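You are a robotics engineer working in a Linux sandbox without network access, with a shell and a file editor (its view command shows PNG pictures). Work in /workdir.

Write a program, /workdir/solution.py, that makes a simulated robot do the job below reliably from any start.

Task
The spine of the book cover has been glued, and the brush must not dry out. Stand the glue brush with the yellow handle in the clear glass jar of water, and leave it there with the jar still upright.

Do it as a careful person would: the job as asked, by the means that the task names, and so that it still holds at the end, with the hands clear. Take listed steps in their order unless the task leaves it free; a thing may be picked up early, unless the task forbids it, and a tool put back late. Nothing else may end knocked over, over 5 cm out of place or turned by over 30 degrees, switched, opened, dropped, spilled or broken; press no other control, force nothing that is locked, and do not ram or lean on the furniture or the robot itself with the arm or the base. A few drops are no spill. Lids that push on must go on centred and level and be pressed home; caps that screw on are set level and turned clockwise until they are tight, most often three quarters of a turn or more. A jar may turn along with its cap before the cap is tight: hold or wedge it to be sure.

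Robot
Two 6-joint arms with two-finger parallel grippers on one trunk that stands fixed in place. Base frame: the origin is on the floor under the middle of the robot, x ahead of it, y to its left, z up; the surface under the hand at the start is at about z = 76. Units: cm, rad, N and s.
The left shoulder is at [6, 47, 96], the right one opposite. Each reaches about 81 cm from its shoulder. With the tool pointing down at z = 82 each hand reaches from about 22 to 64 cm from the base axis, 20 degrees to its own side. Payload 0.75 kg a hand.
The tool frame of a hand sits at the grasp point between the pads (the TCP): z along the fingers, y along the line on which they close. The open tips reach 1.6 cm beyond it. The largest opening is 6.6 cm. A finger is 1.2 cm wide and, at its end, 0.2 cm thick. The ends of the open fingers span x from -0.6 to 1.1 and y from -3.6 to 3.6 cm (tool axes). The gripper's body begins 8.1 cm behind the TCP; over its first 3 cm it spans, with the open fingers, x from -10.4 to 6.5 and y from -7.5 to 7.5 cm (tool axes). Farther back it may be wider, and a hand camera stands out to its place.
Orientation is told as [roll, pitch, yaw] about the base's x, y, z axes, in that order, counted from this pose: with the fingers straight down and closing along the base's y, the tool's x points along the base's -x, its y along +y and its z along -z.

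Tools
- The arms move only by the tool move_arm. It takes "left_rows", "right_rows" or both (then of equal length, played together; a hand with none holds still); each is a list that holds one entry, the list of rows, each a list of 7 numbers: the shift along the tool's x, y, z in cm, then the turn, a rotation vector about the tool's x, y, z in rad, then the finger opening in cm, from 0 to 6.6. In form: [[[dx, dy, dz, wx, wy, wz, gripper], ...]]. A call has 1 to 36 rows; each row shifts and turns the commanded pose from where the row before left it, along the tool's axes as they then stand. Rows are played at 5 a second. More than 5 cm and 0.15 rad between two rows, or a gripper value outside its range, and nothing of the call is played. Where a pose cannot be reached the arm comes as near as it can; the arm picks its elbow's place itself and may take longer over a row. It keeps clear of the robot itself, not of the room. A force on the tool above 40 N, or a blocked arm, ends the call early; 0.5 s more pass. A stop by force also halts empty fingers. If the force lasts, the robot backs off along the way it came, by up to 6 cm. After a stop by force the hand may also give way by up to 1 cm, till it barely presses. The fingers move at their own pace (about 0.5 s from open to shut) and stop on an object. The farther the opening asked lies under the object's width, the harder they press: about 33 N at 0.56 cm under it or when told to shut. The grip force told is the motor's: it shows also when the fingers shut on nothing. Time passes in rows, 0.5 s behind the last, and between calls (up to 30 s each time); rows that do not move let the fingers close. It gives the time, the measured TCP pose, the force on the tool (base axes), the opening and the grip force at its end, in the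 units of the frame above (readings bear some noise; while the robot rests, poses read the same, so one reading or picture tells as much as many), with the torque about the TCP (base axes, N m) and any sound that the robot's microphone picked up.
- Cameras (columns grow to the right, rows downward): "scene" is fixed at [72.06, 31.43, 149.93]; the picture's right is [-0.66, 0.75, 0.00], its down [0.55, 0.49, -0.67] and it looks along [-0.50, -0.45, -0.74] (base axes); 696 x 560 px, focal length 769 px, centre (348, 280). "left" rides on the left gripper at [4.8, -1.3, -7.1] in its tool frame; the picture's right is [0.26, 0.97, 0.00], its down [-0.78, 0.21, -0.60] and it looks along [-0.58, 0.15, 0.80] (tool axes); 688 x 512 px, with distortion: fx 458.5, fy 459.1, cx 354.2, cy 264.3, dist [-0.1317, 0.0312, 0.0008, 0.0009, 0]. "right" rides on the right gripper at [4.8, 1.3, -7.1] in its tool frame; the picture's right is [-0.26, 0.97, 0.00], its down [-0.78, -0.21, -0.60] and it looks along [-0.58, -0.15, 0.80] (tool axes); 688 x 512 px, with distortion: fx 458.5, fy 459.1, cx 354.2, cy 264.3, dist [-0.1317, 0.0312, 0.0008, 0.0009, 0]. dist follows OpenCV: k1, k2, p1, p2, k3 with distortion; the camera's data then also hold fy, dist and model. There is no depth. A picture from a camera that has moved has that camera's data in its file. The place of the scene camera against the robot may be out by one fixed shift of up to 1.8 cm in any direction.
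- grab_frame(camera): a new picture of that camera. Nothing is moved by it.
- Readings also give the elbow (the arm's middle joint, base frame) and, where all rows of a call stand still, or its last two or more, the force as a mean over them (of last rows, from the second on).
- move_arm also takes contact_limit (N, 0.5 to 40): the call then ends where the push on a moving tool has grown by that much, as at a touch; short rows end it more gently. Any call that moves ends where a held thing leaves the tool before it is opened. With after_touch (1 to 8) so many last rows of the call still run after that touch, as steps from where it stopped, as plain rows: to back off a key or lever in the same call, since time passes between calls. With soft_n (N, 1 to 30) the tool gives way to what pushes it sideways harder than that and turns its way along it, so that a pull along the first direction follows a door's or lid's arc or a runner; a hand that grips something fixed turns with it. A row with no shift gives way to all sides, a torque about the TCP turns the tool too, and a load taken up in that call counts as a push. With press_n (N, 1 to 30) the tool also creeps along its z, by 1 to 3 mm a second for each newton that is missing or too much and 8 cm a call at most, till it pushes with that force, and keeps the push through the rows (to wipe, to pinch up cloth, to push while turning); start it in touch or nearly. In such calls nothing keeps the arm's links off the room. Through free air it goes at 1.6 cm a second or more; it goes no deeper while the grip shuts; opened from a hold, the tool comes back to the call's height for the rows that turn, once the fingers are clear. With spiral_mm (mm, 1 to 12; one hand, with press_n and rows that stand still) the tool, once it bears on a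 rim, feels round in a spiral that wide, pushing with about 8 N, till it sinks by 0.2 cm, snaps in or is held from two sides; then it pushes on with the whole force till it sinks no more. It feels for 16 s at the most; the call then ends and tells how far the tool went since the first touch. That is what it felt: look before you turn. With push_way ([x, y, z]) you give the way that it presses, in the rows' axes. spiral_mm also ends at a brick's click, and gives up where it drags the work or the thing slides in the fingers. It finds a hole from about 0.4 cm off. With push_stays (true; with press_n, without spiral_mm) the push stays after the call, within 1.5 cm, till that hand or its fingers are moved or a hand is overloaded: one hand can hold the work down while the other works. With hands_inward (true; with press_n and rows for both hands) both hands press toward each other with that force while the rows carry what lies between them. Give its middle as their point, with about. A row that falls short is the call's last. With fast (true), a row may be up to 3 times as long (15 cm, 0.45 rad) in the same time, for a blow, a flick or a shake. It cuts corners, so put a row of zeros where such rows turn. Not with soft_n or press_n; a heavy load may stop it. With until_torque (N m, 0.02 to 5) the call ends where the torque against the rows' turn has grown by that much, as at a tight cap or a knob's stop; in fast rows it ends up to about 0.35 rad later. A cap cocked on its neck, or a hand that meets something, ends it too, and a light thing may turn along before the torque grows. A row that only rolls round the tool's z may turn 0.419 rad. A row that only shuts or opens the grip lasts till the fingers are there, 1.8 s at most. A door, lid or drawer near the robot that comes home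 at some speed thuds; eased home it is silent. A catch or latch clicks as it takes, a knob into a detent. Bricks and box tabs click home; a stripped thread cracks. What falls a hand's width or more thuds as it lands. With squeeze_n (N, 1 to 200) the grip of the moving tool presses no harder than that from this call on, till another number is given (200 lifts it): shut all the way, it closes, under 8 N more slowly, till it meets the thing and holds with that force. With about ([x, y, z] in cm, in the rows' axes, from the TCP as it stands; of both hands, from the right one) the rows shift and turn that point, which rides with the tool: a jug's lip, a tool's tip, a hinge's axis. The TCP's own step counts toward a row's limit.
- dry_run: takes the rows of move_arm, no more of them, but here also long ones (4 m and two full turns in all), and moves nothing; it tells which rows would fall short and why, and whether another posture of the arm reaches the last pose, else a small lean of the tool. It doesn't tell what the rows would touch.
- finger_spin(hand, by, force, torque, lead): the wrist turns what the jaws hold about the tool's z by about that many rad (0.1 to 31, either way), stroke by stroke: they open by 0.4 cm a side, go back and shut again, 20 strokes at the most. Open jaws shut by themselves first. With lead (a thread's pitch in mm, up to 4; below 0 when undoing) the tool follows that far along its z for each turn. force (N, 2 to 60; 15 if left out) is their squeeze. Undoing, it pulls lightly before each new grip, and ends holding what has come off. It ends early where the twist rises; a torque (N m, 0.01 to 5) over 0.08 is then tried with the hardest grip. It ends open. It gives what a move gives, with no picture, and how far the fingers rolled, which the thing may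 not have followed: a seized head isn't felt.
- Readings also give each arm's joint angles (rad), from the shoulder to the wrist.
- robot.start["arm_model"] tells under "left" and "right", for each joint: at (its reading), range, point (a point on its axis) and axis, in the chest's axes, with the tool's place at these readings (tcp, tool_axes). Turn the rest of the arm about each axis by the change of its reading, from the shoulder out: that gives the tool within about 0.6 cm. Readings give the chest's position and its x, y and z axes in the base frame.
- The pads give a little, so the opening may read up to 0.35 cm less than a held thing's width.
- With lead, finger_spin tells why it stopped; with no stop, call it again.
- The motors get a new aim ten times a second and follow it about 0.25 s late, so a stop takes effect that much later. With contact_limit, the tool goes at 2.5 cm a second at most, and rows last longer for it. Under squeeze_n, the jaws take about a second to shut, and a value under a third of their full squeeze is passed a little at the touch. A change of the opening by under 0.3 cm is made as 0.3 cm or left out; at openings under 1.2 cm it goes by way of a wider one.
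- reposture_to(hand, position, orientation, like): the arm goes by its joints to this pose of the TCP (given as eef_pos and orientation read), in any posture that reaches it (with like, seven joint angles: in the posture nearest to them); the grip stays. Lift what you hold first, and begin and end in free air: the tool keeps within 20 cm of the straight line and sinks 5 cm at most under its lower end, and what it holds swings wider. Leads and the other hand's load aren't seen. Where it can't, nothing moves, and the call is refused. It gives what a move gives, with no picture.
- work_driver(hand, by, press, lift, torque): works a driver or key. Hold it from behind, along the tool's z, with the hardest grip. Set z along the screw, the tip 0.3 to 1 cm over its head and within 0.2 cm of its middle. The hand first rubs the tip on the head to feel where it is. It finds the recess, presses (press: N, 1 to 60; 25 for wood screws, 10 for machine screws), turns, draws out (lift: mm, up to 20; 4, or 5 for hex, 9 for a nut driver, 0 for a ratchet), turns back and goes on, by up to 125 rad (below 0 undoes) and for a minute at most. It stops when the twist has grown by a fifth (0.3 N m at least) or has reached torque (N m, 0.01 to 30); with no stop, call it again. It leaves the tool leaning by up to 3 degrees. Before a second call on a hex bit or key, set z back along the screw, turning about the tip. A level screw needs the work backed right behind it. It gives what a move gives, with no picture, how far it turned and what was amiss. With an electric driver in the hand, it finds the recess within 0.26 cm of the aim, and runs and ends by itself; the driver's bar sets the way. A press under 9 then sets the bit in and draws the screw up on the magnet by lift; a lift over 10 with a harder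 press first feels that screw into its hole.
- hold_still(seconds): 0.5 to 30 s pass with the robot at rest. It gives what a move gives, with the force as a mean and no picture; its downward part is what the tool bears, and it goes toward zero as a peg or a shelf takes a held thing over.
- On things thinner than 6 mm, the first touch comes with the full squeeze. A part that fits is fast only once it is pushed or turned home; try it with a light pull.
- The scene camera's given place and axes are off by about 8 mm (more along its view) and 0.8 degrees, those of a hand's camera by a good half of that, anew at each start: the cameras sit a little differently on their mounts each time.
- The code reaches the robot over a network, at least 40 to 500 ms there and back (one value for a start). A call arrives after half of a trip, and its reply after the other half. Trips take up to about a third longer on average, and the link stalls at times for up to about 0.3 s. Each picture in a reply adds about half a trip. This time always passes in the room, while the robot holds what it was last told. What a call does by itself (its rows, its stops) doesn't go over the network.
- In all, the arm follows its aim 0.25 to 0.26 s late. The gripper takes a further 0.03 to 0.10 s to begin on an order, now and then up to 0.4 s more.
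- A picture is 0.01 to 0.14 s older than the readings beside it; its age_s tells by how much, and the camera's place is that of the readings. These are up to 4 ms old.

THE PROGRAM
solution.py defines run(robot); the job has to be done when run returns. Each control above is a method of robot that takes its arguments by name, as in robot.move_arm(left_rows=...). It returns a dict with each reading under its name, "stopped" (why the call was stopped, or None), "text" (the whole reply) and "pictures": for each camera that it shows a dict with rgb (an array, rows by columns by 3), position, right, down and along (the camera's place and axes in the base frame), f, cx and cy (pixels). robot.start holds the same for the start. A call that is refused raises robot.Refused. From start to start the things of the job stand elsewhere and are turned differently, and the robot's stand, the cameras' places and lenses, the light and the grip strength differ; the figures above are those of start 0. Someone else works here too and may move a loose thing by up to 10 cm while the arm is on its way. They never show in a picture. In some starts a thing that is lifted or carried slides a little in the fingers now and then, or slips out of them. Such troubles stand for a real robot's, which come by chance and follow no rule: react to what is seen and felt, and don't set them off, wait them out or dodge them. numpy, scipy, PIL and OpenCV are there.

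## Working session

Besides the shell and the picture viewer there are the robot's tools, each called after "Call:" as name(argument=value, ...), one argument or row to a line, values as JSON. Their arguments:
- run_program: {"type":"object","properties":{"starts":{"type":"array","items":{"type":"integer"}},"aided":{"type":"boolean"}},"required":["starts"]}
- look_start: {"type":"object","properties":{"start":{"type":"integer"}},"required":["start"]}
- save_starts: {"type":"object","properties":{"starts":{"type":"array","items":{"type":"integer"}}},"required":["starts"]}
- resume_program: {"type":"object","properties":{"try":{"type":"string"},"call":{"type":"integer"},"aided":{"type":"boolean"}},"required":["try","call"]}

Start 0 reads:
t: 0.0
left_eef_pos: [27.14, 10.32, 109.46]
left_orientation: [0.012, 0.005, -0.002]
left_contact_force: [-0.2, -1.3, 0.4]
left_torque: [0.0, 0.0, 0.02]
left_width: 6.59
left_gripper_force: 0.2
left_joint angles: [1.047, 0.25, 0.0, 1.126, 0.0, 1.78, 1.045]
left_elbow: [12.6, 35.58, 123.6]
right_eef_pos: [32.58, -13.93, 104.05]
right_orientation: [-0.011, 0.007, 0.0]
right_contact_force: [-0.5, -0.7, -0.1]
right_torque: [-0.01, 0.0, -0.02]
right_width: 6.59
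right_gripper_force: 0.0
right_joint angles: [0.895, 0.232, 0.0, 1.333, 0.0, 1.59, 0.894]
right_elbow: [13.9, -37.12, 123.79]
chest position: [-0.01, -0.0, 96.0]
chest axes: [[1.0, -0.0002, 0.0], [0.0002, 1.0, 0.0], [0.0, 0.0, 1.0]]
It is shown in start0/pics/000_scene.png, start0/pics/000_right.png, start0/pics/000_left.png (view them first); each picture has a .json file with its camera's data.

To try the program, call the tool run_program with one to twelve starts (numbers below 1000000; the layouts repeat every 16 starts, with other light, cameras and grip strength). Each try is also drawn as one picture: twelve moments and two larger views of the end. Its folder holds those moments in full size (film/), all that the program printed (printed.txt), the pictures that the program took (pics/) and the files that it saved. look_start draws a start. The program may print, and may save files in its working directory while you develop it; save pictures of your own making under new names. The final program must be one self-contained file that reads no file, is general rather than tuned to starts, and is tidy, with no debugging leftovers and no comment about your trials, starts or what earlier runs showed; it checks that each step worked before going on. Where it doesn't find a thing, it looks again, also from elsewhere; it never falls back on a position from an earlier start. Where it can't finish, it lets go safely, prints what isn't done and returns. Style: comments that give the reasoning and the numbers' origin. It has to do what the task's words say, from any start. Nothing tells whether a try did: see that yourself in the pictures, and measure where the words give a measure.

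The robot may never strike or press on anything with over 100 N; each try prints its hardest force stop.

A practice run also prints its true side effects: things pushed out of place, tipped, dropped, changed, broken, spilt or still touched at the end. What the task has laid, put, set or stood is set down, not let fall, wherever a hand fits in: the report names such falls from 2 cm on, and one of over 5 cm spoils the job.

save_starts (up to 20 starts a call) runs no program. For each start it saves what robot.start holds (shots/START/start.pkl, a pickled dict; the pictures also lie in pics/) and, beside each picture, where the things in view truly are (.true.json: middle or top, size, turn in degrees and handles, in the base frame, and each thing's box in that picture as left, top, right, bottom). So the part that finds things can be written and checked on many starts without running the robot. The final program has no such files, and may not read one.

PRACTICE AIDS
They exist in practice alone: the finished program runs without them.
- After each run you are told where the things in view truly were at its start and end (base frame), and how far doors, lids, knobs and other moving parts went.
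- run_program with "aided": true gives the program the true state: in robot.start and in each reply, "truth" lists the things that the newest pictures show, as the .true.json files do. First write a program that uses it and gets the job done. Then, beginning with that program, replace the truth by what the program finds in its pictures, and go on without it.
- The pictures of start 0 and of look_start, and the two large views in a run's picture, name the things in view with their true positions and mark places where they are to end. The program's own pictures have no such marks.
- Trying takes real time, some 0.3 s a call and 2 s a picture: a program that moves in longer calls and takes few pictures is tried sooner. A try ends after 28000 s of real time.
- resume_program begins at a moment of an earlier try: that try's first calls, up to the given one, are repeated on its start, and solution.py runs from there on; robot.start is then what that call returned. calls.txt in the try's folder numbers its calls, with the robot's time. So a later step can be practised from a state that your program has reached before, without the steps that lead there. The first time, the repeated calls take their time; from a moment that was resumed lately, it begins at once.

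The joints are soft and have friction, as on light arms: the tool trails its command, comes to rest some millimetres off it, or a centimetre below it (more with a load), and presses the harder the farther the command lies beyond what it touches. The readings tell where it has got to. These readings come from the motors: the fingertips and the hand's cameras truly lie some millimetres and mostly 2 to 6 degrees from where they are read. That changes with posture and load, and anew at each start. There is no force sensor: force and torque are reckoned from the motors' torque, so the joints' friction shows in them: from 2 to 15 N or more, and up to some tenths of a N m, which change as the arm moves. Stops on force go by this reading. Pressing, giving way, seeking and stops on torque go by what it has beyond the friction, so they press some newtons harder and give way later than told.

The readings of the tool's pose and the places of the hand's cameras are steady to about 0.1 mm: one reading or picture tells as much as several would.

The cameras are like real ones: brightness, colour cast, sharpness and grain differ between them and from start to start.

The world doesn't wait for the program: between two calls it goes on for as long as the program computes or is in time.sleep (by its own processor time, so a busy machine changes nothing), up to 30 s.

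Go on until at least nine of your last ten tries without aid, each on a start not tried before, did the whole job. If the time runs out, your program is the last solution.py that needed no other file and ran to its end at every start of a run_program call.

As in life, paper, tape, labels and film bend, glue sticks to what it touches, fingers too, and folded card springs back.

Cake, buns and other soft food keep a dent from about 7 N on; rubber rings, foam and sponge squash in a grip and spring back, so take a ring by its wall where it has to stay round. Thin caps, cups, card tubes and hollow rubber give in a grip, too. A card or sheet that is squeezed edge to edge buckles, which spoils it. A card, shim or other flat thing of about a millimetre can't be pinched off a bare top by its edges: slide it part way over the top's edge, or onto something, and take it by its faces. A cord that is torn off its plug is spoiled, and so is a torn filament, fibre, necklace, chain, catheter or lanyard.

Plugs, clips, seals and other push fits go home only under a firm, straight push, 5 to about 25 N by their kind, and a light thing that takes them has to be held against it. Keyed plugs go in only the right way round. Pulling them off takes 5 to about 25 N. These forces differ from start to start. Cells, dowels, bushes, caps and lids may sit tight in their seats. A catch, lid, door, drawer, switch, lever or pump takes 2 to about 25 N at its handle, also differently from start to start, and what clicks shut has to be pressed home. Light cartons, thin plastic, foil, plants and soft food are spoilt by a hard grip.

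```bash
cd /workdir; ls -laR . | head -50; for f in start0/pics/*.json; do echo $f; cat $f; echo; done; nproc; free -g; python3 -c "import cv2,numpy,scipy;print(cv2.__version__,numpy.__version__,scipy.__version__)"
```

```text
.:
total 16
drwxr-xr-x  4 agent agent 4096 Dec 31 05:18 .
drwxr-xr-x 22 root  root  4096 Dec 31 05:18 ..
drwxr-xr-x  2 agent agent 4096 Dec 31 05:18 pics
drwxr-xr-x  3 agent agent 4096 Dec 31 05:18 start0

./pics:
total 8
drwxr-xr-x 2 agent agent 4096 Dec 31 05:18 .
drwxr-xr-x 4 agent agent 4096 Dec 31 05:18 ..

./start0:
total 12
drwxr-xr-x 3 agent agent 4096 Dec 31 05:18 .
drwxr-xr-x 4 agent agent 4096 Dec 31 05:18 ..
drwxr-xr-x 2 agent agent 4096 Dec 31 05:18 pics

./start0/pics:
total 1384
drwxr-xr-x 2 agent agent   4096 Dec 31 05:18 .
drwxr-xr-x 3 agent agent   4096 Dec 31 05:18 ..
-rw-r--r-- 1 agent agent    271 Jan  1  1970 000_left.json
-rw-r--r-- 1 agent agent 385353 Jan  1  1970 000_left.png
-rw-r--r-- 1 agent agent    275 Jan  1  1970 000_right.json
-rw-r--r-- 1 agent agent 437270 Jan  1  1970 000_right.png
-rw-r--r-- 1 agent agent    196 Jan  1  1970 000_scene.json
-rw-r--r-- 1 agent agent 566595 Jan  1  1970 000_scene.png
start0/pics/000_left.json
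{"position": [22.37, 8.98, 116.6], "right": [-0.2528, 0.9674, 0.0127], "down": [0.7795, 0.196, 0.5949], "along": [0.5731, 0.1603, -0.8036], "f": 458.5, "cx": 354.2, "cy": 264.3, "fy": 459.1, "dist": [-0.1317, 0.0312, 0.0008, 0.0009, 0], "model": "radial", "age_s": 0.028}
start0/pics/000_right.json
{"position": [27.61, -12.59, 111.05], "right": [0.2572, 0.9663, -0.0118], "down": [0.779, -0.2001, 0.5941], "along": [0.5717, -0.162, -0.8043], "f": 458.5, "cx": 354.2, "cy": 264.3, "fy": 459.1, "dist": [-0.1317, 0.0312, 0.0008, 0.0009, 0], "model": "radial", "age_s": 0.026}
start0/pics/000_scene.json
{"position": [72.06, 31.43, 149.93], "right": [-0.6648, 0.7471, 0.0], "down": [0.5544, 0.4933, -0.6703], "along": [-0.5007, -0.4456, -0.7421], "f": 769.3, "cx": 348.0, "cy": 280.0, "age_s": 0.052}
2
               total        used        free      shared  buff/cache   available
Mem:               3           0           3           0           0           3
Swap:              0           0           0
4.12.0 2.3.5 1.16.1
```

View /workdir/start0/pics/000_scene.png

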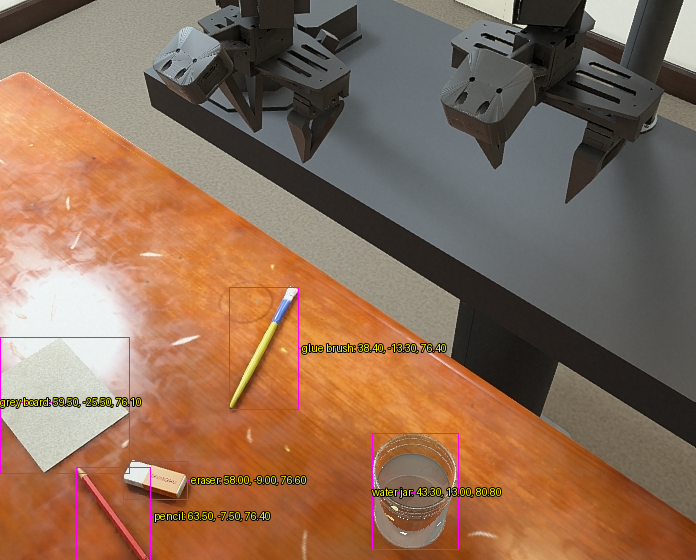

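View /workdir/start0/pics/000_right.png

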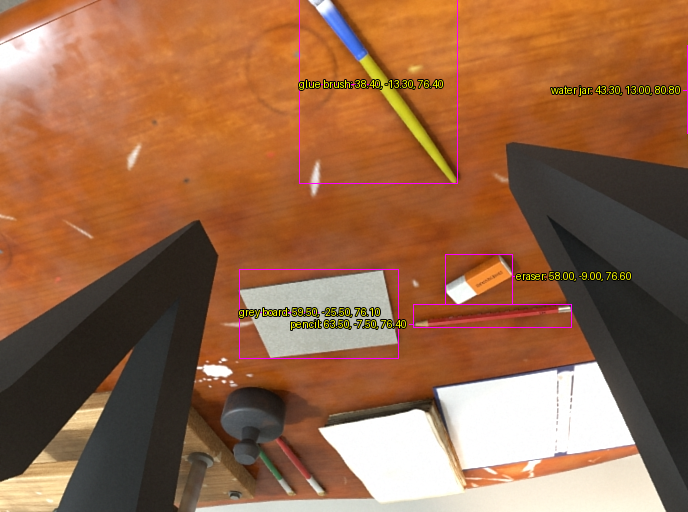

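View /workdir/start0/pics/000_left.png

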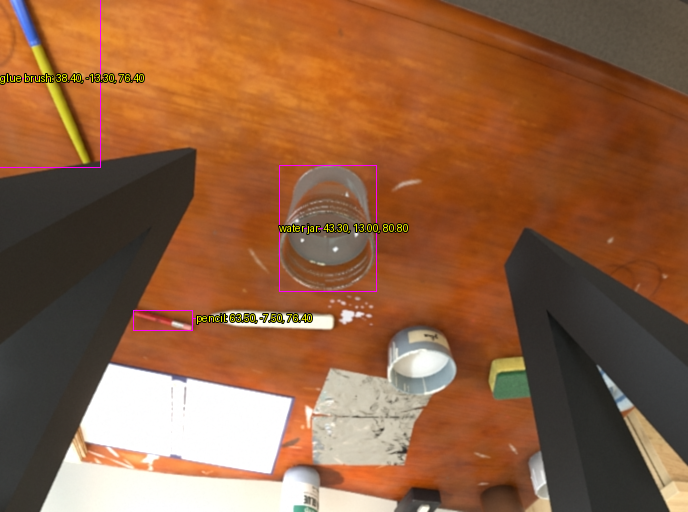

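Call:
save_starts(
  starts=[0,1,2,3,4,5,6,7,8,9,10,11,12,13,14,15,16,17,18,19],
)

```text
shots/0: start.pkl, pics/000_scene.true.json, pics/000_right.true.json, pics/000_left.true.json
shots/1: start.pkl, pics/000_scene.true.json, pics/000_right.true.json, pics/000_left.true.json
shots/2: start.pkl, pics/000_scene.true.json, pics/000_right.true.json, pics/000_left.true.json
shots/3: start.pkl, pics/000_scene.true.json, pics/000_right.true.json, pics/000_left.true.json
shots/4: start.pkl, pics/000_scene.true.json, pics/000_right.true.json, pics/000_left.true.json
shots/5: start.pkl, pics/000_scene.true.json, pics/000_right.true.json, pics/000_left.true.json
shots/6: start.pkl, pics/000_scene.true.json, pics/000_right.true.json, pics/000_left.true.json
shots/7: start.pkl, pics/000_scene.true.json, pics/000_right.true.json, pics/000_left.true.json
shots/8: start.pkl, pics/000_scene.true.json, pics/000_right.true.json, pics/000_left.true.json
shots/9: start.pkl, pics/000_scene.true.json, pics/000_right.true.json, pics/000_left.true.json
shots/10: start.pkl, pics/000_scene.true.json, pics/000_right.true.json, pics/000_left.true.json
shots/11: start.pkl, pics/000_scene.true.json, pics/000_right.true.json, pics/000_left.true.json
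shots/12: start.pkl, pics/000_scene.true.json, pics/000_right.true.json, pics/000_left.true.json
shots/13: start.pkl, pics/000_scene.true.json, pics/000_right.true.json, pics/000_left.true.json
shots/14: start.pkl, pics/000_scene.true.json, pics/000_right.true.json, pics/000_left.true.json
shots/15: start.pkl, pics/000_scene.true.json, pics/000_right.true.json, pics/000_left.true.json
shots/16: start.pkl, pics/000_scene.true.json, pics/000_right.true.json, pics/000_left.true.json
shots/17: start.pkl, pics/000_scene.true.json, pics/000_right.true.json, pics/000_left.true.json
shots/18: start.pkl, pics/000_scene.true.json, pics/000_right.true.json, pics/000_left.true.json
shots/19: start.pkl, pics/000_scene.true.json, pics/000_right.true.json, pics/000_left.true.json
```

```bash
cd /workdir; ls shots/0 shots/0/pics; cat shots/0/pics/*.true.json; python3 -c "
import pickle
d=pickle.load(open('shots/0/start.pkl','rb'))
for k,v in d.items():
    if k=='pictures':
        for c,p in v.items(): print(c,{a:(b if a!='rgb' else b.shape) for a,b in p.items()})
    else: print(k,repr(v))
"
```

```text
shots/0:
pics
start.pkl

shots/0/pics:
000_left.json
000_left.png
000_left.true.json
000_right.json
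000_right.png
000_right.true.json
000_scene.json
000_scene.png
000_scene.true.json
{"time_s": 0.0, "things": [{"name": "glue brush", "centre": [38.4, -13.3, 76.4], "size": [18.6, 1.1, 0.8], "yaw": -157.0, "tilt": 0, "foot_top_z": [76.0, 76.8], "box": [-1, -9, 100, 167]}, {"name": "water jar", "centre": [43.3, 13.0, 80.8], "size": [7.6, 7.4, 9.5], "yaw": 11.0, "tilt": 0, "foot_top_z": [76.0, 85.5], "box": [279, 165, 376, 291]}, {"name": "eraser", "centre": [58.0, -9.0, 76.6], "size": [6.2, 2.2, 1.2], "yaw": -65.0, "tilt": 0, "foot_top_z": [76.0, 77.2]}, {"name": "grey board", "centre": [59.5, -25.5, 76.1], "size": [10.5, 14.8, 0.2], "yaw": -4.0, "tilt": 0, "foot_top_z": [76.0, 76.2]}, {"name": "pencil", "centre": [63.5, -7.5, 76.4], "size": [17.2, 0.8, 0.8], "yaw": -96.0, "tilt": 0, "foot_top_z": [76.0, 76.8], "box": [133, 310, 192, 330]}]}{"time_s": 0.0, "things": [{"name": "glue brush", "centre": [38.4, -13.3, 76.4], "size": [18.6, 1.1, 0.8], "yaw": -157.0, "tilt": 0, "foot_top_z": [76.0, 76.8], "box": [299, -19, 457, 183]}, {"name": "water jar", "centre": [43.3, 13.0, 80.8], "size": [7.6, 7.4, 9.5], "yaw": 11.0, "tilt": 0, "foot_top_z": [76.0, 85.5], "box": [687, 45, 722, 133]}, {"name": "eraser", "centre": [58.0, -9.0, 76.6], "size": [6.2, 2.2, 1.2], "yaw": -65.0, "tilt": 0, "foot_top_z": [76.0, 77.2], "box": [445, 254, 512, 304]}, {"name": "grey board", "centre": [59.5, -25.5, 76.1], "size": [10.5, 14.8, 0.2], "yaw": -4.0, "tilt": 0, "foot_top_z": [76.0, 76.2], "box": [239, 269, 398, 358]}, {"name": "pencil", "centre": [63.5, -7.5, 76.4], "size": [17.2, 0.8, 0.8], "yaw": -96.0, "tilt": 0, "foot_top_z": [76.0, 76.8], "box": [413, 304, 571, 327]}]}{"time_s": 0.0, "things": [{"name": "glue brush", "centre": [38.4, -13.3, 76.4], "size": [18.6, 1.1, 0.8], "yaw": -157.0, "tilt":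 0, "foot_top_z": [76.0, 76.8], "box": [229, 287, 298, 409]}, {"name": "water jar", "centre": [43.3, 13.0, 80.8], "size": [7.6, 7.4, 9.5], "yaw": 11.0, "tilt": 0, "foot_top_z": [76.0, 85.5], "box": [372, 433, 458, 549]}, {"name": "eraser", "centre": [58.0, -9.0, 76.6], "size": [6.2, 2.2, 1.2], "yaw": -65.0, "tilt": 0, "foot_top_z": [76.0, 77.2], "box": [123, 461, 187, 499]}, {"name": "grey board", "centre": [59.5, -25.5, 76.1], "size": [10.5, 14.8, 0.2], "yaw": -4.0, "tilt": 0, "foot_top_z": [76.0, 76.2], "box": [0, 337, 129, 473]}, {"name": "pencil", "centre": [63.5, -7.5, 76.4], "size": [17.2, 0.8, 0.8], "yaw": -96.0, "tilt": 0, "foot_top_z": [76.0, 76.8], "box": [76, 467, 150, 560]}]}stopped None
text 't: 0.0\nleft_eef_pos: [27.14, 10.32, 109.46]\nleft_orientation: [0.012, 0.005, -0.002]\nleft_contact_force: [-0.2, -1.3, 0.4]\nleft_torque: [0.0, 0.0, 0.02]\nleft_width: 6.59\nleft_gripper_force: 0.2\nleft_joint angles: [1.047, 0.25, 0.0, 1.126, 0.0, 1.78, 1.045]\nleft_elbow: [12.6, 35.58, 123.6]\nright_eef_pos: [32.58, -13.93, 104.05]\nright_orientation: [-0.011, 0.007, 0.0]\nright_contact_force: [-0.5, -0.7, -0.1]\nright_torque: [-0.01, 0.0, -0.02]\nright_width: 6.59\nright_gripper_force: 0.0\nright_joint angles: [0.895, 0.232, 0.0, 1.333, 0.0, 1.59, 0.894]\nright_elbow: [13.9, -37.12, 123.79]\nchest position: [-0.01, -0.0, 96.0]\nchest axes: [[1.0, -0.0002, 0.0], [0.0002, 1.0, 0.0], [0.0, 0.0, 1.0]]'
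t 0.0
left_eef_pos [27.14, 10.32, 109.46]
left_orientation [0.012, 0.005, -0.002]
left_contact_force [-0.2, -1.3, 0.4]
left_torque [0.0, 0.0, 0.02]
left_width 6.59
left_gripper_force 0.2
left_joint angles [1.047, 0.25, 0.0, 1.126, 0.0, 1.78, 1.045]
left_elbow [12.6, 35.58, 123.6]
right_eef_pos [32.58, -13.93, 104.05]
right_orientation [-0.011, 0.007, 0.0]
right_contact_force [-0.5, -0.7, -0.1]
right_torque [-0.01, 0.0, -0.02]
right_width 6.59
right_gripper_force 0.0
right_joint angles [0.895, 0.232, 0.0, 1.333, 0.0, 1.59, 0.894]
right_elbow [13.9, -37.12, 123.79]
chest position [-0.01, -0.0, 96.0]
chest axes [[1.0, -0.0002, 0.0], [0.0002, 1.0, 0.0], [0.0, 0.0, 1.0]]
scene {'position': array([ 72.06,  31.43, 149.93]), 'right': array([-0.6648,  0.7471,  0.    ]), 'down': array([ 0.5544,  0.4933, -0.6703]), 'along': array([-0.5007, -0.4456, -0.7421]), 'f': 769.3, 'cx': 348.0, 'cy': 280.0, 'age_s': 0.052, 'rgb': (560, 696, 3)}
right {'position': array([ 27.61, -12.59, 111.05]), 'right': array([ 0.2572,  0.9663, -0.0118]), 'down': array([ 0.779 , -0.2001,  0.5941]), 'along': array([ 0.5717, -0.162 , -0.8043]), 'f': 458.5, 'cx': 354.2, 'cy': 264.3, 'fy': 459.1, 'dist': array([-0.1317,  0.0312,  0.0008,  0.0009,  0.    ]), 'model': 'radial', 'age_s': 0.026, 'rgb': (512, 688, 3)}
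left {'position': array([ 22.37,   8.98, 116.6 ]), 'right': array([-0.2528,  0.9674,  0.0127]), 'down': array([0.7795, 0.196 , 0.5949]), 'along': array([ 0.5731,  0.1603, -0.8036]), 'f': 458.5, 'cx': 354.2, 'cy': 264.3, 'fy': 459.1, 'dist': array([-0.1317,  0.0312,  0.0008,  0.0009,  0.    ]), 'model': 'radial', 'age_s': 0.028, 'rgb': (512, 688, 3)}
arm_model {'left': {'at': [1.04807, 0.24923, 0.0, 1.12644, 0.00017, 1.77954, 1.0458], 'range': [[-3.05433, 3.05433], [-1.81514, 1.22173], [0.0, 0.0], [0.03491, 3.10669], [-3.05433, 3.05433], [-1.8326, 2.19911], [-3.05433, 3.05433]], 'point': [[6.0, 47.0, -4.8], [6.0, 47.0, 0.0], [6.0, 47.0, 0.0], [12.58, 35.59, 27.6], [22.37, 18.59, 31.48], [27.27, 10.09, 33.42], [27.2, 10.21, 22.95]], 'axis': [[0.0, 0.0, -1.0], [0.8664, 0.4993, 0.0], [0.0, 0.0, 0.0], [0.8664, 0.4993, 0.0], [-0.4898, 0.85, -0.1939], [0.8664, 0.4993, -0.0001], [0.0069, -0.0117, 0.9999]], 'slides': [False, False, False, False, False, False, False], 'tcp': [27.14, 10.32, 13.45], 'tool_axes': [[-1.0, 0.0014, 0.0061], [0.0015, 0.9999, 0.0117], [-0.0061, 0.0117, -0.9999]]}, 'right': {'at': [0.89466, 0.23195, 0.0, 1.33273, -0.0007, 1.58999, 0.89378], 'range': [[-3.05433, 3.05433], [-1.81514, 1.22173], [0.0, 0.0], [0.03491, 3.10669], [-3.05433, 3.05433], [-1.8326, 2.19911], [-3.05433, 3.05433]], 'point': [[6.0, -47.0, -4.81], [6.0, -47.0, 0.0], [6.0, -47.0, 0.0], [13.94, -37.1, 27.83], [26.46, -21.5, 27.95], [32.71, -13.7, 28.01], [32.63, -13.81, 17.54]], 'axis': [[0.0, 0.0, 1.0], [-0.78, 0.6257, 0.0], [0.0, 0.0, 0.0], [-0.78, 0.6257, 0.0], [0.6257, 0.78, 0.0062], [-0.78, 0.6257, -0.0007], [-0.0075, -0.0105, -0.9999]], 'slides': [False, False, False, False, False, False, False], 'tcp': [32.57, -13.91, 8.04], 'tool_axes': [[-1.0, -0.0002, 0.0068], [-0.0002, 0.9999, -0.0105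], [-0.0067, -0.0105, -0.9999]]}}
```

```bash
cd /workdir; mkdir -p dev; cat > dev/montage.py <<'E'
import pickle,sys,numpy as np,cv2
def mont(ims,cols,scale):
    ims=[cv2.resize(i,None,fx=scale,fy=scale,interpolation=cv2.INTER_AREA) for i in ims]
    h=max(i.shape[0] for i in ims);w=max(i.shape[1] for i in ims)
    rows=(len(ims)+cols-1)//cols
    M=np.zeros((rows*h,cols*w,3),np.uint8)
    for k,i in enumerate(ims):
        M[k//cols*h:k//cols*h+i.shape[0],k%cols*w:k%cols*w+i.shape[1]]=i
    return M
if __name__=='__main__':
    cam=sys.argv[1];a,b=int(sys.argv[2]),int(sys.argv[3])
    ims=[]
    for s in range(a,b):
        d=pickle.load(open(f'shots/{s}/start.pkl','rb'))
        im=np.ascontiguousarray(d['pictures'][cam]['rgb'][:,:,::-1])
        cv2.putText(im,str(s),(10,40),0,1.3,(0,255,0),3)
        ims.append(im)
    cv2.imwrite('dev/m.png',mont(ims,4,0.6))
E
python3 dev/montage.py scene 0 16
python3 - <<'E'
import json,pickle
for s in range(20):
    d=pickle.load(open(f'/workdir/shots/{s}/start.pkl','rb'))
    seen={}
    for c in ['scene','left','right']:
        t=json.load(open(f'/workdir/shots/{s}/pics/000_{c}.true.json'))
        print(s,c,t if s==1 and c=='scene' else '') if s==1 and c=='scene' else None
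E
```

```text
1 scene {'time_s': 0.0, 'things': [{'name': 'glue brush', 'centre': [30.3, -6.2, 76.4], 'size': [18.6, 1.1, 0.8], 'yaw': -27.0, 'tilt': 0, 'foot_top_z': [76.0, 76.8], 'box': [229, 397, 400, 413]}, {'name': 'water jar', 'centre': [44.0, 9.5, 80.8], 'size': [7.6, 7.4, 9.5], 'yaw': -46.0, 'tilt': 0, 'foot_top_z': [76.0, 85.5], 'box': [215, 442, 311, 560]}, {'name': 'eraser', 'centre': [53.0, -9.0, 76.6], 'size': [6.2, 2.2, 1.2], 'yaw': -65.0, 'tilt': 0, 'foot_top_z': [76.0, 77.2], 'box': [75, 441, 134, 485]}, {'name': 'grey board', 'centre': [54.5, -25.5, 76.1], 'size': [10.5, 14.8, 0.2], 'yaw': -4.0, 'tilt': 0, 'foot_top_z': [76.0, 76.2], 'box': [0, 340, 111, 438]}, {'name': 'pencil', 'centre': [58.5, -7.5, 76.4], 'size': [17.2, 0.8, 0.8], 'yaw': -96.0, 'tilt': 0, 'foot_top_z': [76.0, 76.8], 'box': [39, 437, 68, 560]}, {'name': 'glue pot', 'centre': [55.5, 28.5, 78.3], 'size': [8.0, 7.8, 4.5], 'yaw': -90.0, 'tilt': 0, 'foot_top_z': [76.0, 80.5]}, {'name': 'bone folder', 'centre': [55.4, 10.2, 76.3], 'size': [14.5, 2.2, 0.7], 'yaw': -78.0, 'tilt': 0, 'foot_top_z': [76.0, 76.7]}]}
```

View /workdir/dev/m.png

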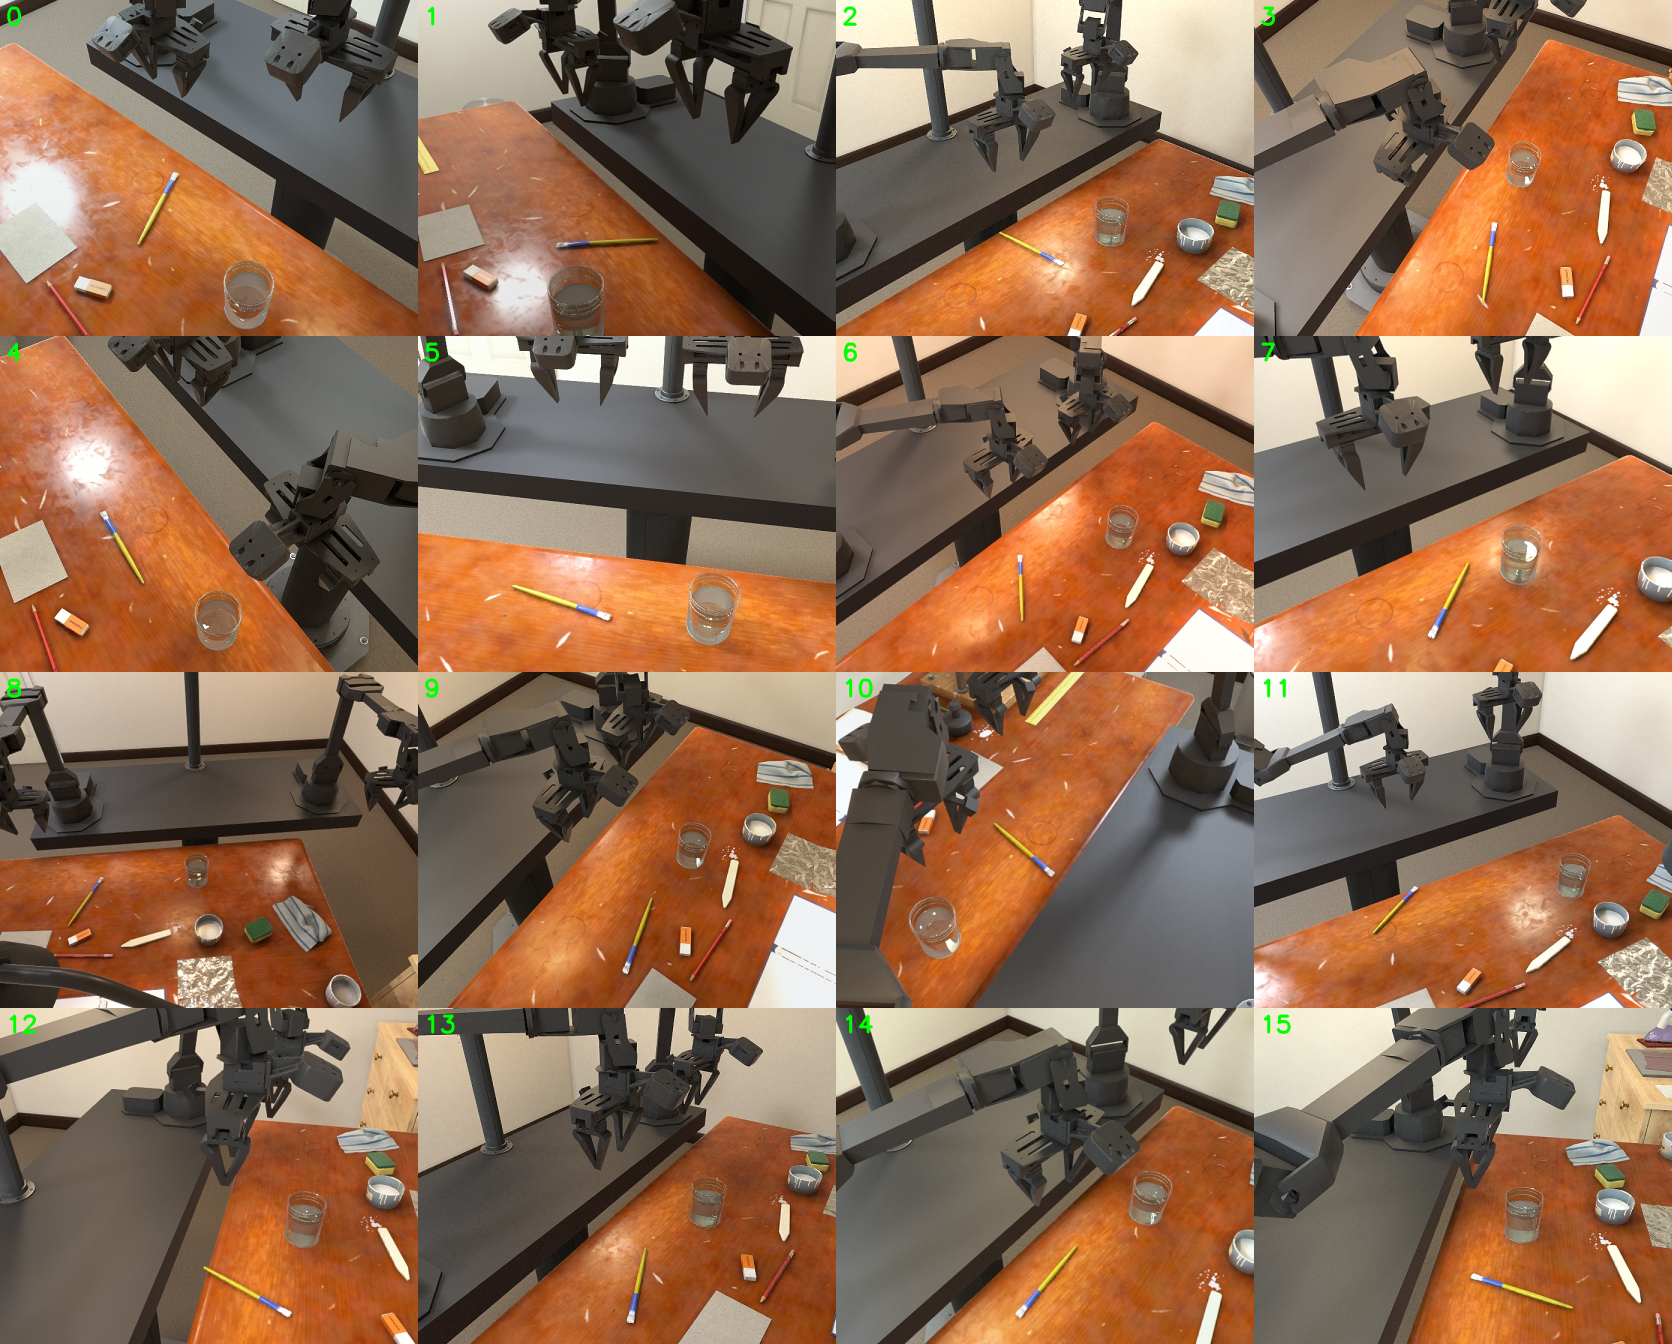

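```bash
cd /workdir; python3 - <<'E'
import json,pickle
for s in range(20):
    d=pickle.load(open(f'/workdir/shots/{s}/start.pkl','rb'))
    seen={}
    for c in ['scene','left','right']:
        t=json.load(open(f'/workdir/shots/{s}/pics/000_{c}.true.json'))
        for x in t['things']: seen[x['name']]=x
    b=seen['glue brush'];j=seen['water jar']
    print(s,'B',b['centre'],b['yaw'],b['size'],'J',j['centre'],j['size'],'er',seen.get('eraser',{}).get('centre'),'L',d['left_eef_pos'],d['left_orientation'],'R',d['right_eef_pos'],d['right_orientation'],'chest',d['chest position'],d['arm_model']['right']['point'][1],d['pictures']['scene']['rgb'].shape,d['pictures']['scene']['f'],d['pictures']['right']['f'], sorted(seen))
E
python3 dev/montage.py right 0 16; cp dev/m.png dev/m1.png; python3 dev/montage.py left 0 16
```

```text
0 B [38.4, -13.3, 76.4] -157.0 [18.6, 1.1, 0.8] J [43.3, 13.0, 80.8] [7.6, 7.4, 9.5] er [58.0, -9.0, 76.6] L [27.14, 10.32, 109.46] [0.012, 0.005, -0.002] R [32.58, -13.93, 104.05] [-0.011, 0.007, 0.0] chest [-0.01, -0.0, 96.0] [6.0, -47.0, 0.0] (560, 696, 3) 769.3 458.5 ['eraser', 'glue brush', 'grey board', 'pencil', 'water jar']
1 B [30.3, -6.2, 76.4] -27.0 [18.6, 1.1, 0.8] J [44.0, 9.5, 80.8] [7.6, 7.4, 9.5] er [53.0, -9.0, 76.6] L [30.4, 18.26, 109.59] [0.007, 0.006, 0.0] R [32.85, -13.13, 104.08] [-0.01, 0.007, 0.002] chest [-0.01, -0.0, 95.99] [6.0, -47.0, 0.0] (560, 696, 3) 769.3 458.5 ['bone folder', 'eraser', 'glue brush', 'glue pot', 'grey board', 'pencil', 'water jar']
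2 B [29.6, -10.0, 76.4] 10.0 [18.6, 1.1, 0.8] J [40.3, 6.3, 80.8] [7.6, 7.4, 9.5] er [53.0, -19.0, 76.6] L [26.24, 12.26, 107.39] [0.012, 0.007, -0.002] R [31.34, -16.45, 104.19] [-0.007, 0.009, 0.002] chest [-0.0, -0.01, 96.01] [6.0, -47.0, 0.0] (560, 696, 3) 769.3 458.5 ['bone folder', 'eraser', 'glue brush', 'glue pot', 'grey board', 'pencil', 'water jar']
3 B [41.3, -7.7, 76.4] 108.0 [18.6, 1.1, 0.8] J [38.3, 16.3, 80.8] [7.6, 7.4, 9.5] er [58.0, -4.0, 76.6] L [30.48, 18.14, 112.66] [0.01, 0.007, 0.0] R [27.51, -9.19, 106.45] [-0.012, 0.005, 0.0] chest [-0.0, 0.01, 96.0] [6.0, -47.0, 0.0] (560, 696, 3) 628.4 458.5 ['eraser', 'glue brush', 'water jar']
4 B [48.1, -17.6, 76.4] -93.0 [18.6, 1.1, 0.8] J [42.2, 6.9, 80.8] [7.6, 7.4, 9.5] er None L [33.03, 12.88, 104.11] [0.009, 0.005, 0.0] R [30.09, -18.63, 108.33] [-0.009, 0.009, 0.002] chest [-0.01, -0.0, 95.99] [6.0, -47.0, 0.0] (560, 696, 3) 769.3 458.5 ['bone folder', 'glue brush', 'glue pot', 'water jar']
5 B [42.0, -13.6, 76.4] 78.0 [18.6, 1.1, 0.8] J [42.8, 11.9, 80.8] [7.6, 7.4, 9.5] er None L [27.12, 10.36, 108.21] [0.012, 0.005, -0.002] R [26.6, -11.65, 107.6] [-0.009, 0.003, 0.0] chest [0.01, -0.03, 96.0] [6.0, -47.0, 0.0] (560, 696, 3) 769.3 458.5 ['glue brush', 'water jar']
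6 B [40.0, -15.7, 76.4] 138.0 [18.6, 1.1, 0.8] J [47.6, 13.4, 80.8] [7.6, 7.4, 9.5] er [58.0, -14.0, 76.6] L [32.73, 13.68, 104.05] [0.011, 0.007, 0.0] R [32.66, -13.67, 106.25] [-0.009, 0.007, 0.002] chest [0.0, 0.02, 96.02] [6.0, -47.0, 0.0] (560, 696, 3) 769.3 458.5 ['bone folder', 'eraser', 'glue brush', 'glue pot', 'grey board', 'pencil', 'water jar']
7 B [40.0, -1.2, 76.4] -55.0 [18.6, 1.1, 0.8] J [42.1, 13.5, 80.8] [7.6, 7.4, 9.5] er [58.0, -4.0, 76.6] L [30.23, 18.51, 111.39] [0.009, 0.007, -0.002] R [34.2, -9.08, 104.01] [-0.01, 0.007, 0.002] chest [-0.01, 0.02, 96.0] [6.0, -47.0, 0.0] (560, 696, 3) 652.8 458.5 ['eraser', 'glue brush', 'grey board', 'pencil', 'water jar']
8 B [40.4, -39.4, 76.4] 155.0 [18.6, 1.1, 0.8] J [35.5, -3.4, 80.8] [7.6, 7.4, 9.5] er [53.0, -39.0, 76.6] L [39.65, 46.97, 107.57] [0.002, 0.009, 0.002] R [39.28, -44.4, 107.98] [0.002, 0.009, 0.0] chest [0.01, -0.01, 96.0] [6.0, -47.0, 0.0] (560, 696, 3) 516.4 458.5 ['bone folder', 'cotton rag', 'eraser', 'glue brush', 'grey board', 'pencil', 'water jar']
9 B [48.5, -7.5, 76.4] -77.0 [18.6, 1.1, 0.8] J [48.8, 17.1, 80.8] [7.6, 7.4, 9.5] er [58.0, -4.0, 76.6] L [32.22, 14.68, 104.14] [0.009, 0.007, -0.001] R [34.56, -7.67, 104.04] [-0.009, 0.008, 0.002] chest [-0.02, -0.01, 96.0] [6.0, -47.0, 0.0] (560, 696, 3) 617.5 458.5 ['bone folder', 'eraser', 'glue brush', 'glue pot', 'grey board', 'pencil', 'water jar']
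10 B [31.2, -14.0, 76.4] 165.0 [18.6, 1.1, 0.8] J [32.2, 11.6, 80.8] [7.6, 7.4, 9.5] er [53.0, -9.0, 76.6] L [27.33, 9.74, 107.7] [0.012, 0.007, 0.0] R [36.71, -20.12, 104.15] [-0.009, 0.009, 0.0] chest [-0.0, -0.01, 96.0] [6.0, -47.0, 0.0] (560, 696, 3) 769.3 458.5 ['bone folder', 'eraser', 'glue brush', 'glue pot', 'grey board', 'iron weight', 'pencil', 'water jar']
11 B [35.0, -4.5, 76.4] 122.0 [18.6, 1.1, 0.8] J [50.7, 39.0, 80.8] [7.6, 7.4, 9.5] er [63.0, 1.0, 76.6] L [30.9, 28.33, 115.63] [0.005, 0.005, 0.0] R [28.99, 1.03, 103.87] [-0.014, 0.007, 0.002] chest [0.01, -0.0, 96.01] [6.0, -47.0, 0.0] (560, 696, 3) 769.3 458.5 ['eraser', 'glue brush', 'water jar']
12 B [31.9, -10.4, 76.4] -24.0 [18.6, 1.1, 0.8] J [42.0, 6.4, 80.8] [7.6, 7.4, 9.5] er [58.0, -14.0, 76.6] L [33.56, 11.28, 104.07] [0.011, 0.007, -0.002] R [30.5, -18.0, 108.94] [-0.007, 0.005, 0.002] chest [0.0, 0.01, 96.0] [6.0, -47.0, 0.0] (560, 696, 3) 671.7 458.5 ['bone folder', 'eraser', 'glue brush', 'glue pot', 'water jar']
13 B [36.4, -13.9, 76.4] -67.0 [18.6, 1.1, 0.8] J [39.2, 11.3, 80.8] [7.6, 7.4, 9.5] er [53.0, 1.0, 76.6] L [33.65, 11.12, 104.04] [0.012, 0.007, -0.002] R [31.96, -15.21, 104.15] [-0.009, 0.007, 0.002] chest [-0.01, -0.01, 96.01] [6.0, -47.0, 0.0] (560, 696, 3) 603.2 458.5 ['bone folder', 'eraser', 'glue brush', 'glue pot', 'grey board', 'pencil', 'water jar']
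14 B [28.1, -0.9, 76.4] -87.0 [18.6, 1.1, 0.8] J [33.7, 25.4, 80.8] [7.6, 7.4, 9.5] er [53.0, -9.0, 76.6] L [32.22, 31.62, 112.79] [0.004, 0.009, 0.0] R [28.92, -1.75, 103.93] [-0.01, 0.009, 0.004] chest [0.01, -0.01, 95.99] [6.0, -47.0, 0.0] (560, 696, 3) 664.7 458.5 ['bone folder', 'eraser', 'glue brush', 'glue pot', 'grey board', 'pencil', 'sponge', 'water jar']
15 B [36.5, 2.2, 76.4] 166.0 [18.6, 1.1, 0.8] J [35.7, 18.6, 80.8] [7.6, 7.4, 9.5] er [53.0, -9.0, 76.6] L [32.63, 32.66, 109.96] [0.004, 0.008, -0.003] R [28.97, -1.27, 103.94] [-0.012, 0.007, 0.002] chest [0.01, -0.0, 96.0] [6.0, -47.0, 0.0] (560, 696, 3) 669.2 458.5 ['bone folder', 'eraser', 'glue brush', 'glue pot', 'grey board', 'pencil', 'sponge', 'water jar']
16 B [38.4, -13.3, 76.4] -157.0 [18.6, 1.1, 0.8] J [43.3, 13.0, 80.8] [7.6, 7.4, 9.5] er [58.0, -9.0, 76.6] L [31.57, 16.1, 104.09] [0.01, 0.007, -0.002] R [26.82, -11.12, 107.8] [-0.01, 0.007, 0.0] chest [-0.01, -0.01, 96.0] [6.0, -47.0, 0.0] (560, 696, 3) 769.3 458.5 ['bone folder', 'eraser', 'glue brush', 'glue pot', 'water jar']
17 B [30.3, -6.2, 76.4] -27.0 [18.6, 1.1, 0.8] J [44.0, 9.5, 80.8] [7.6, 7.4, 9.5] er [53.0, -9.0, 76.6] L [26.48, 11.92, 108.88] [0.011, 0.004, 0.0] R [26.63, -11.34, 110.21] [-0.01, 0.007, 0.002] chest [-0.0, 0.02, 96.0] [6.0, -47.0, 0.0] (560, 696, 3) 713.6 458.5 ['bone folder', 'eraser', 'glue brush', 'water jar']
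18 B [29.6, -10.0, 76.4] 10.0 [18.6, 1.1, 0.8] J [40.3, 6.3, 80.8] [7.6, 7.4, 9.5] er [53.0, -19.0, 76.6] L [33.39, 11.75, 103.99] [0.011, 0.009, -0.002] R [30.48, -18.0, 107.08] [-0.007, 0.007, 0.002] chest [-0.01, -0.0, 96.0] [6.0, -47.0, 0.0] (560, 696, 3) 769.3 458.5 ['bone folder', 'eraser', 'foil sheet', 'glue brush', 'glue pot', 'grey board', 'pencil', 'sponge', 'water jar']
19 B [41.3, -7.7, 76.4] 108.0 [18.6, 1.1, 0.8] J [38.3, 16.3, 80.8] [7.6, 7.4, 9.5] er [58.0, -4.0, 76.6] L [30.23, 18.53, 113.07] [0.009, 0.005, -0.002] R [34.7, -6.83, 103.95] [-0.012, 0.009, 0.0] chest [-0.0, -0.01, 96.0] [6.0, -47.0, 0.0] (560, 696, 3) 619.9 458.5 ['bone folder', 'eraser', 'glue brush', 'grey board', 'pencil', 'water jar']
```

View /workdir/dev/m1.png

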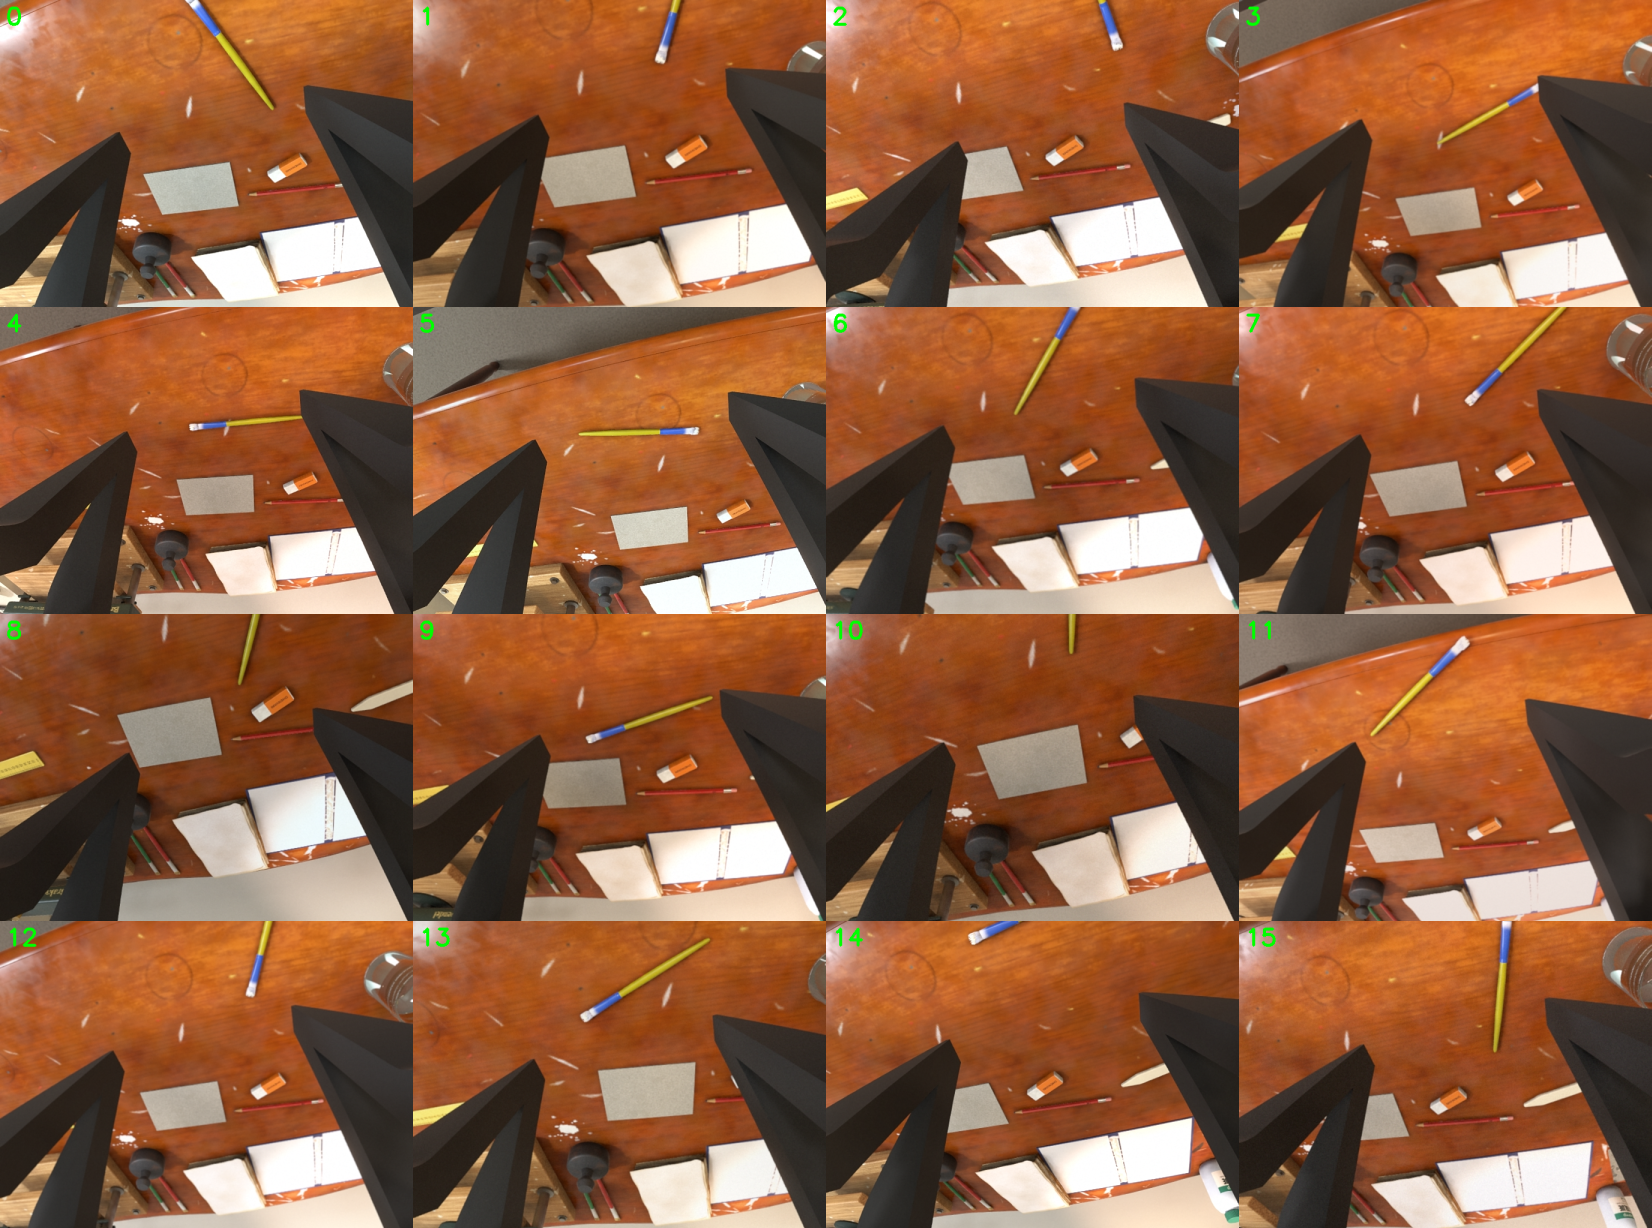

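```bash
cd /workdir; cat > dev/crops.py <<'E'
import pickle,sys,json,numpy as np,cv2
from montage import mont
ims=[]
for cam,ss in (('scene',range(12)),('left',range(12))):
  for s in ss:
    d=pickle.load(open(f'shots/{s}/start.pkl','rb'))
    t=[x for x in json.load(open(f'shots/{s}/pics/000_{cam}.true.json'))['things'] if x['name']=='water jar'][0]
    if 'box' not in t: continue
    l,tp,r,b=t['box'];cx,cy=(l+r)/2,(tp+b)/2;h=max(r-l,b-tp)*0.65
    im=d['pictures'][cam]['rgb'][:,:,::-1]
    k=130/h
    c=cv2.warpAffine(im,np.array([[k,0,130-k*cx],[0,k,130-k*cy]]),(260,260),flags=cv2.INTER_CUBIC)
    cv2.putText(c,f'{s}{cam[0]}',(5,20),0,.6,(0,255,0),2)
    ims.append(c)
cv2.imwrite('dev/m.png',mont(ims,6,1))
E
python3 dev/crops.py
```

```text
(no output)
```

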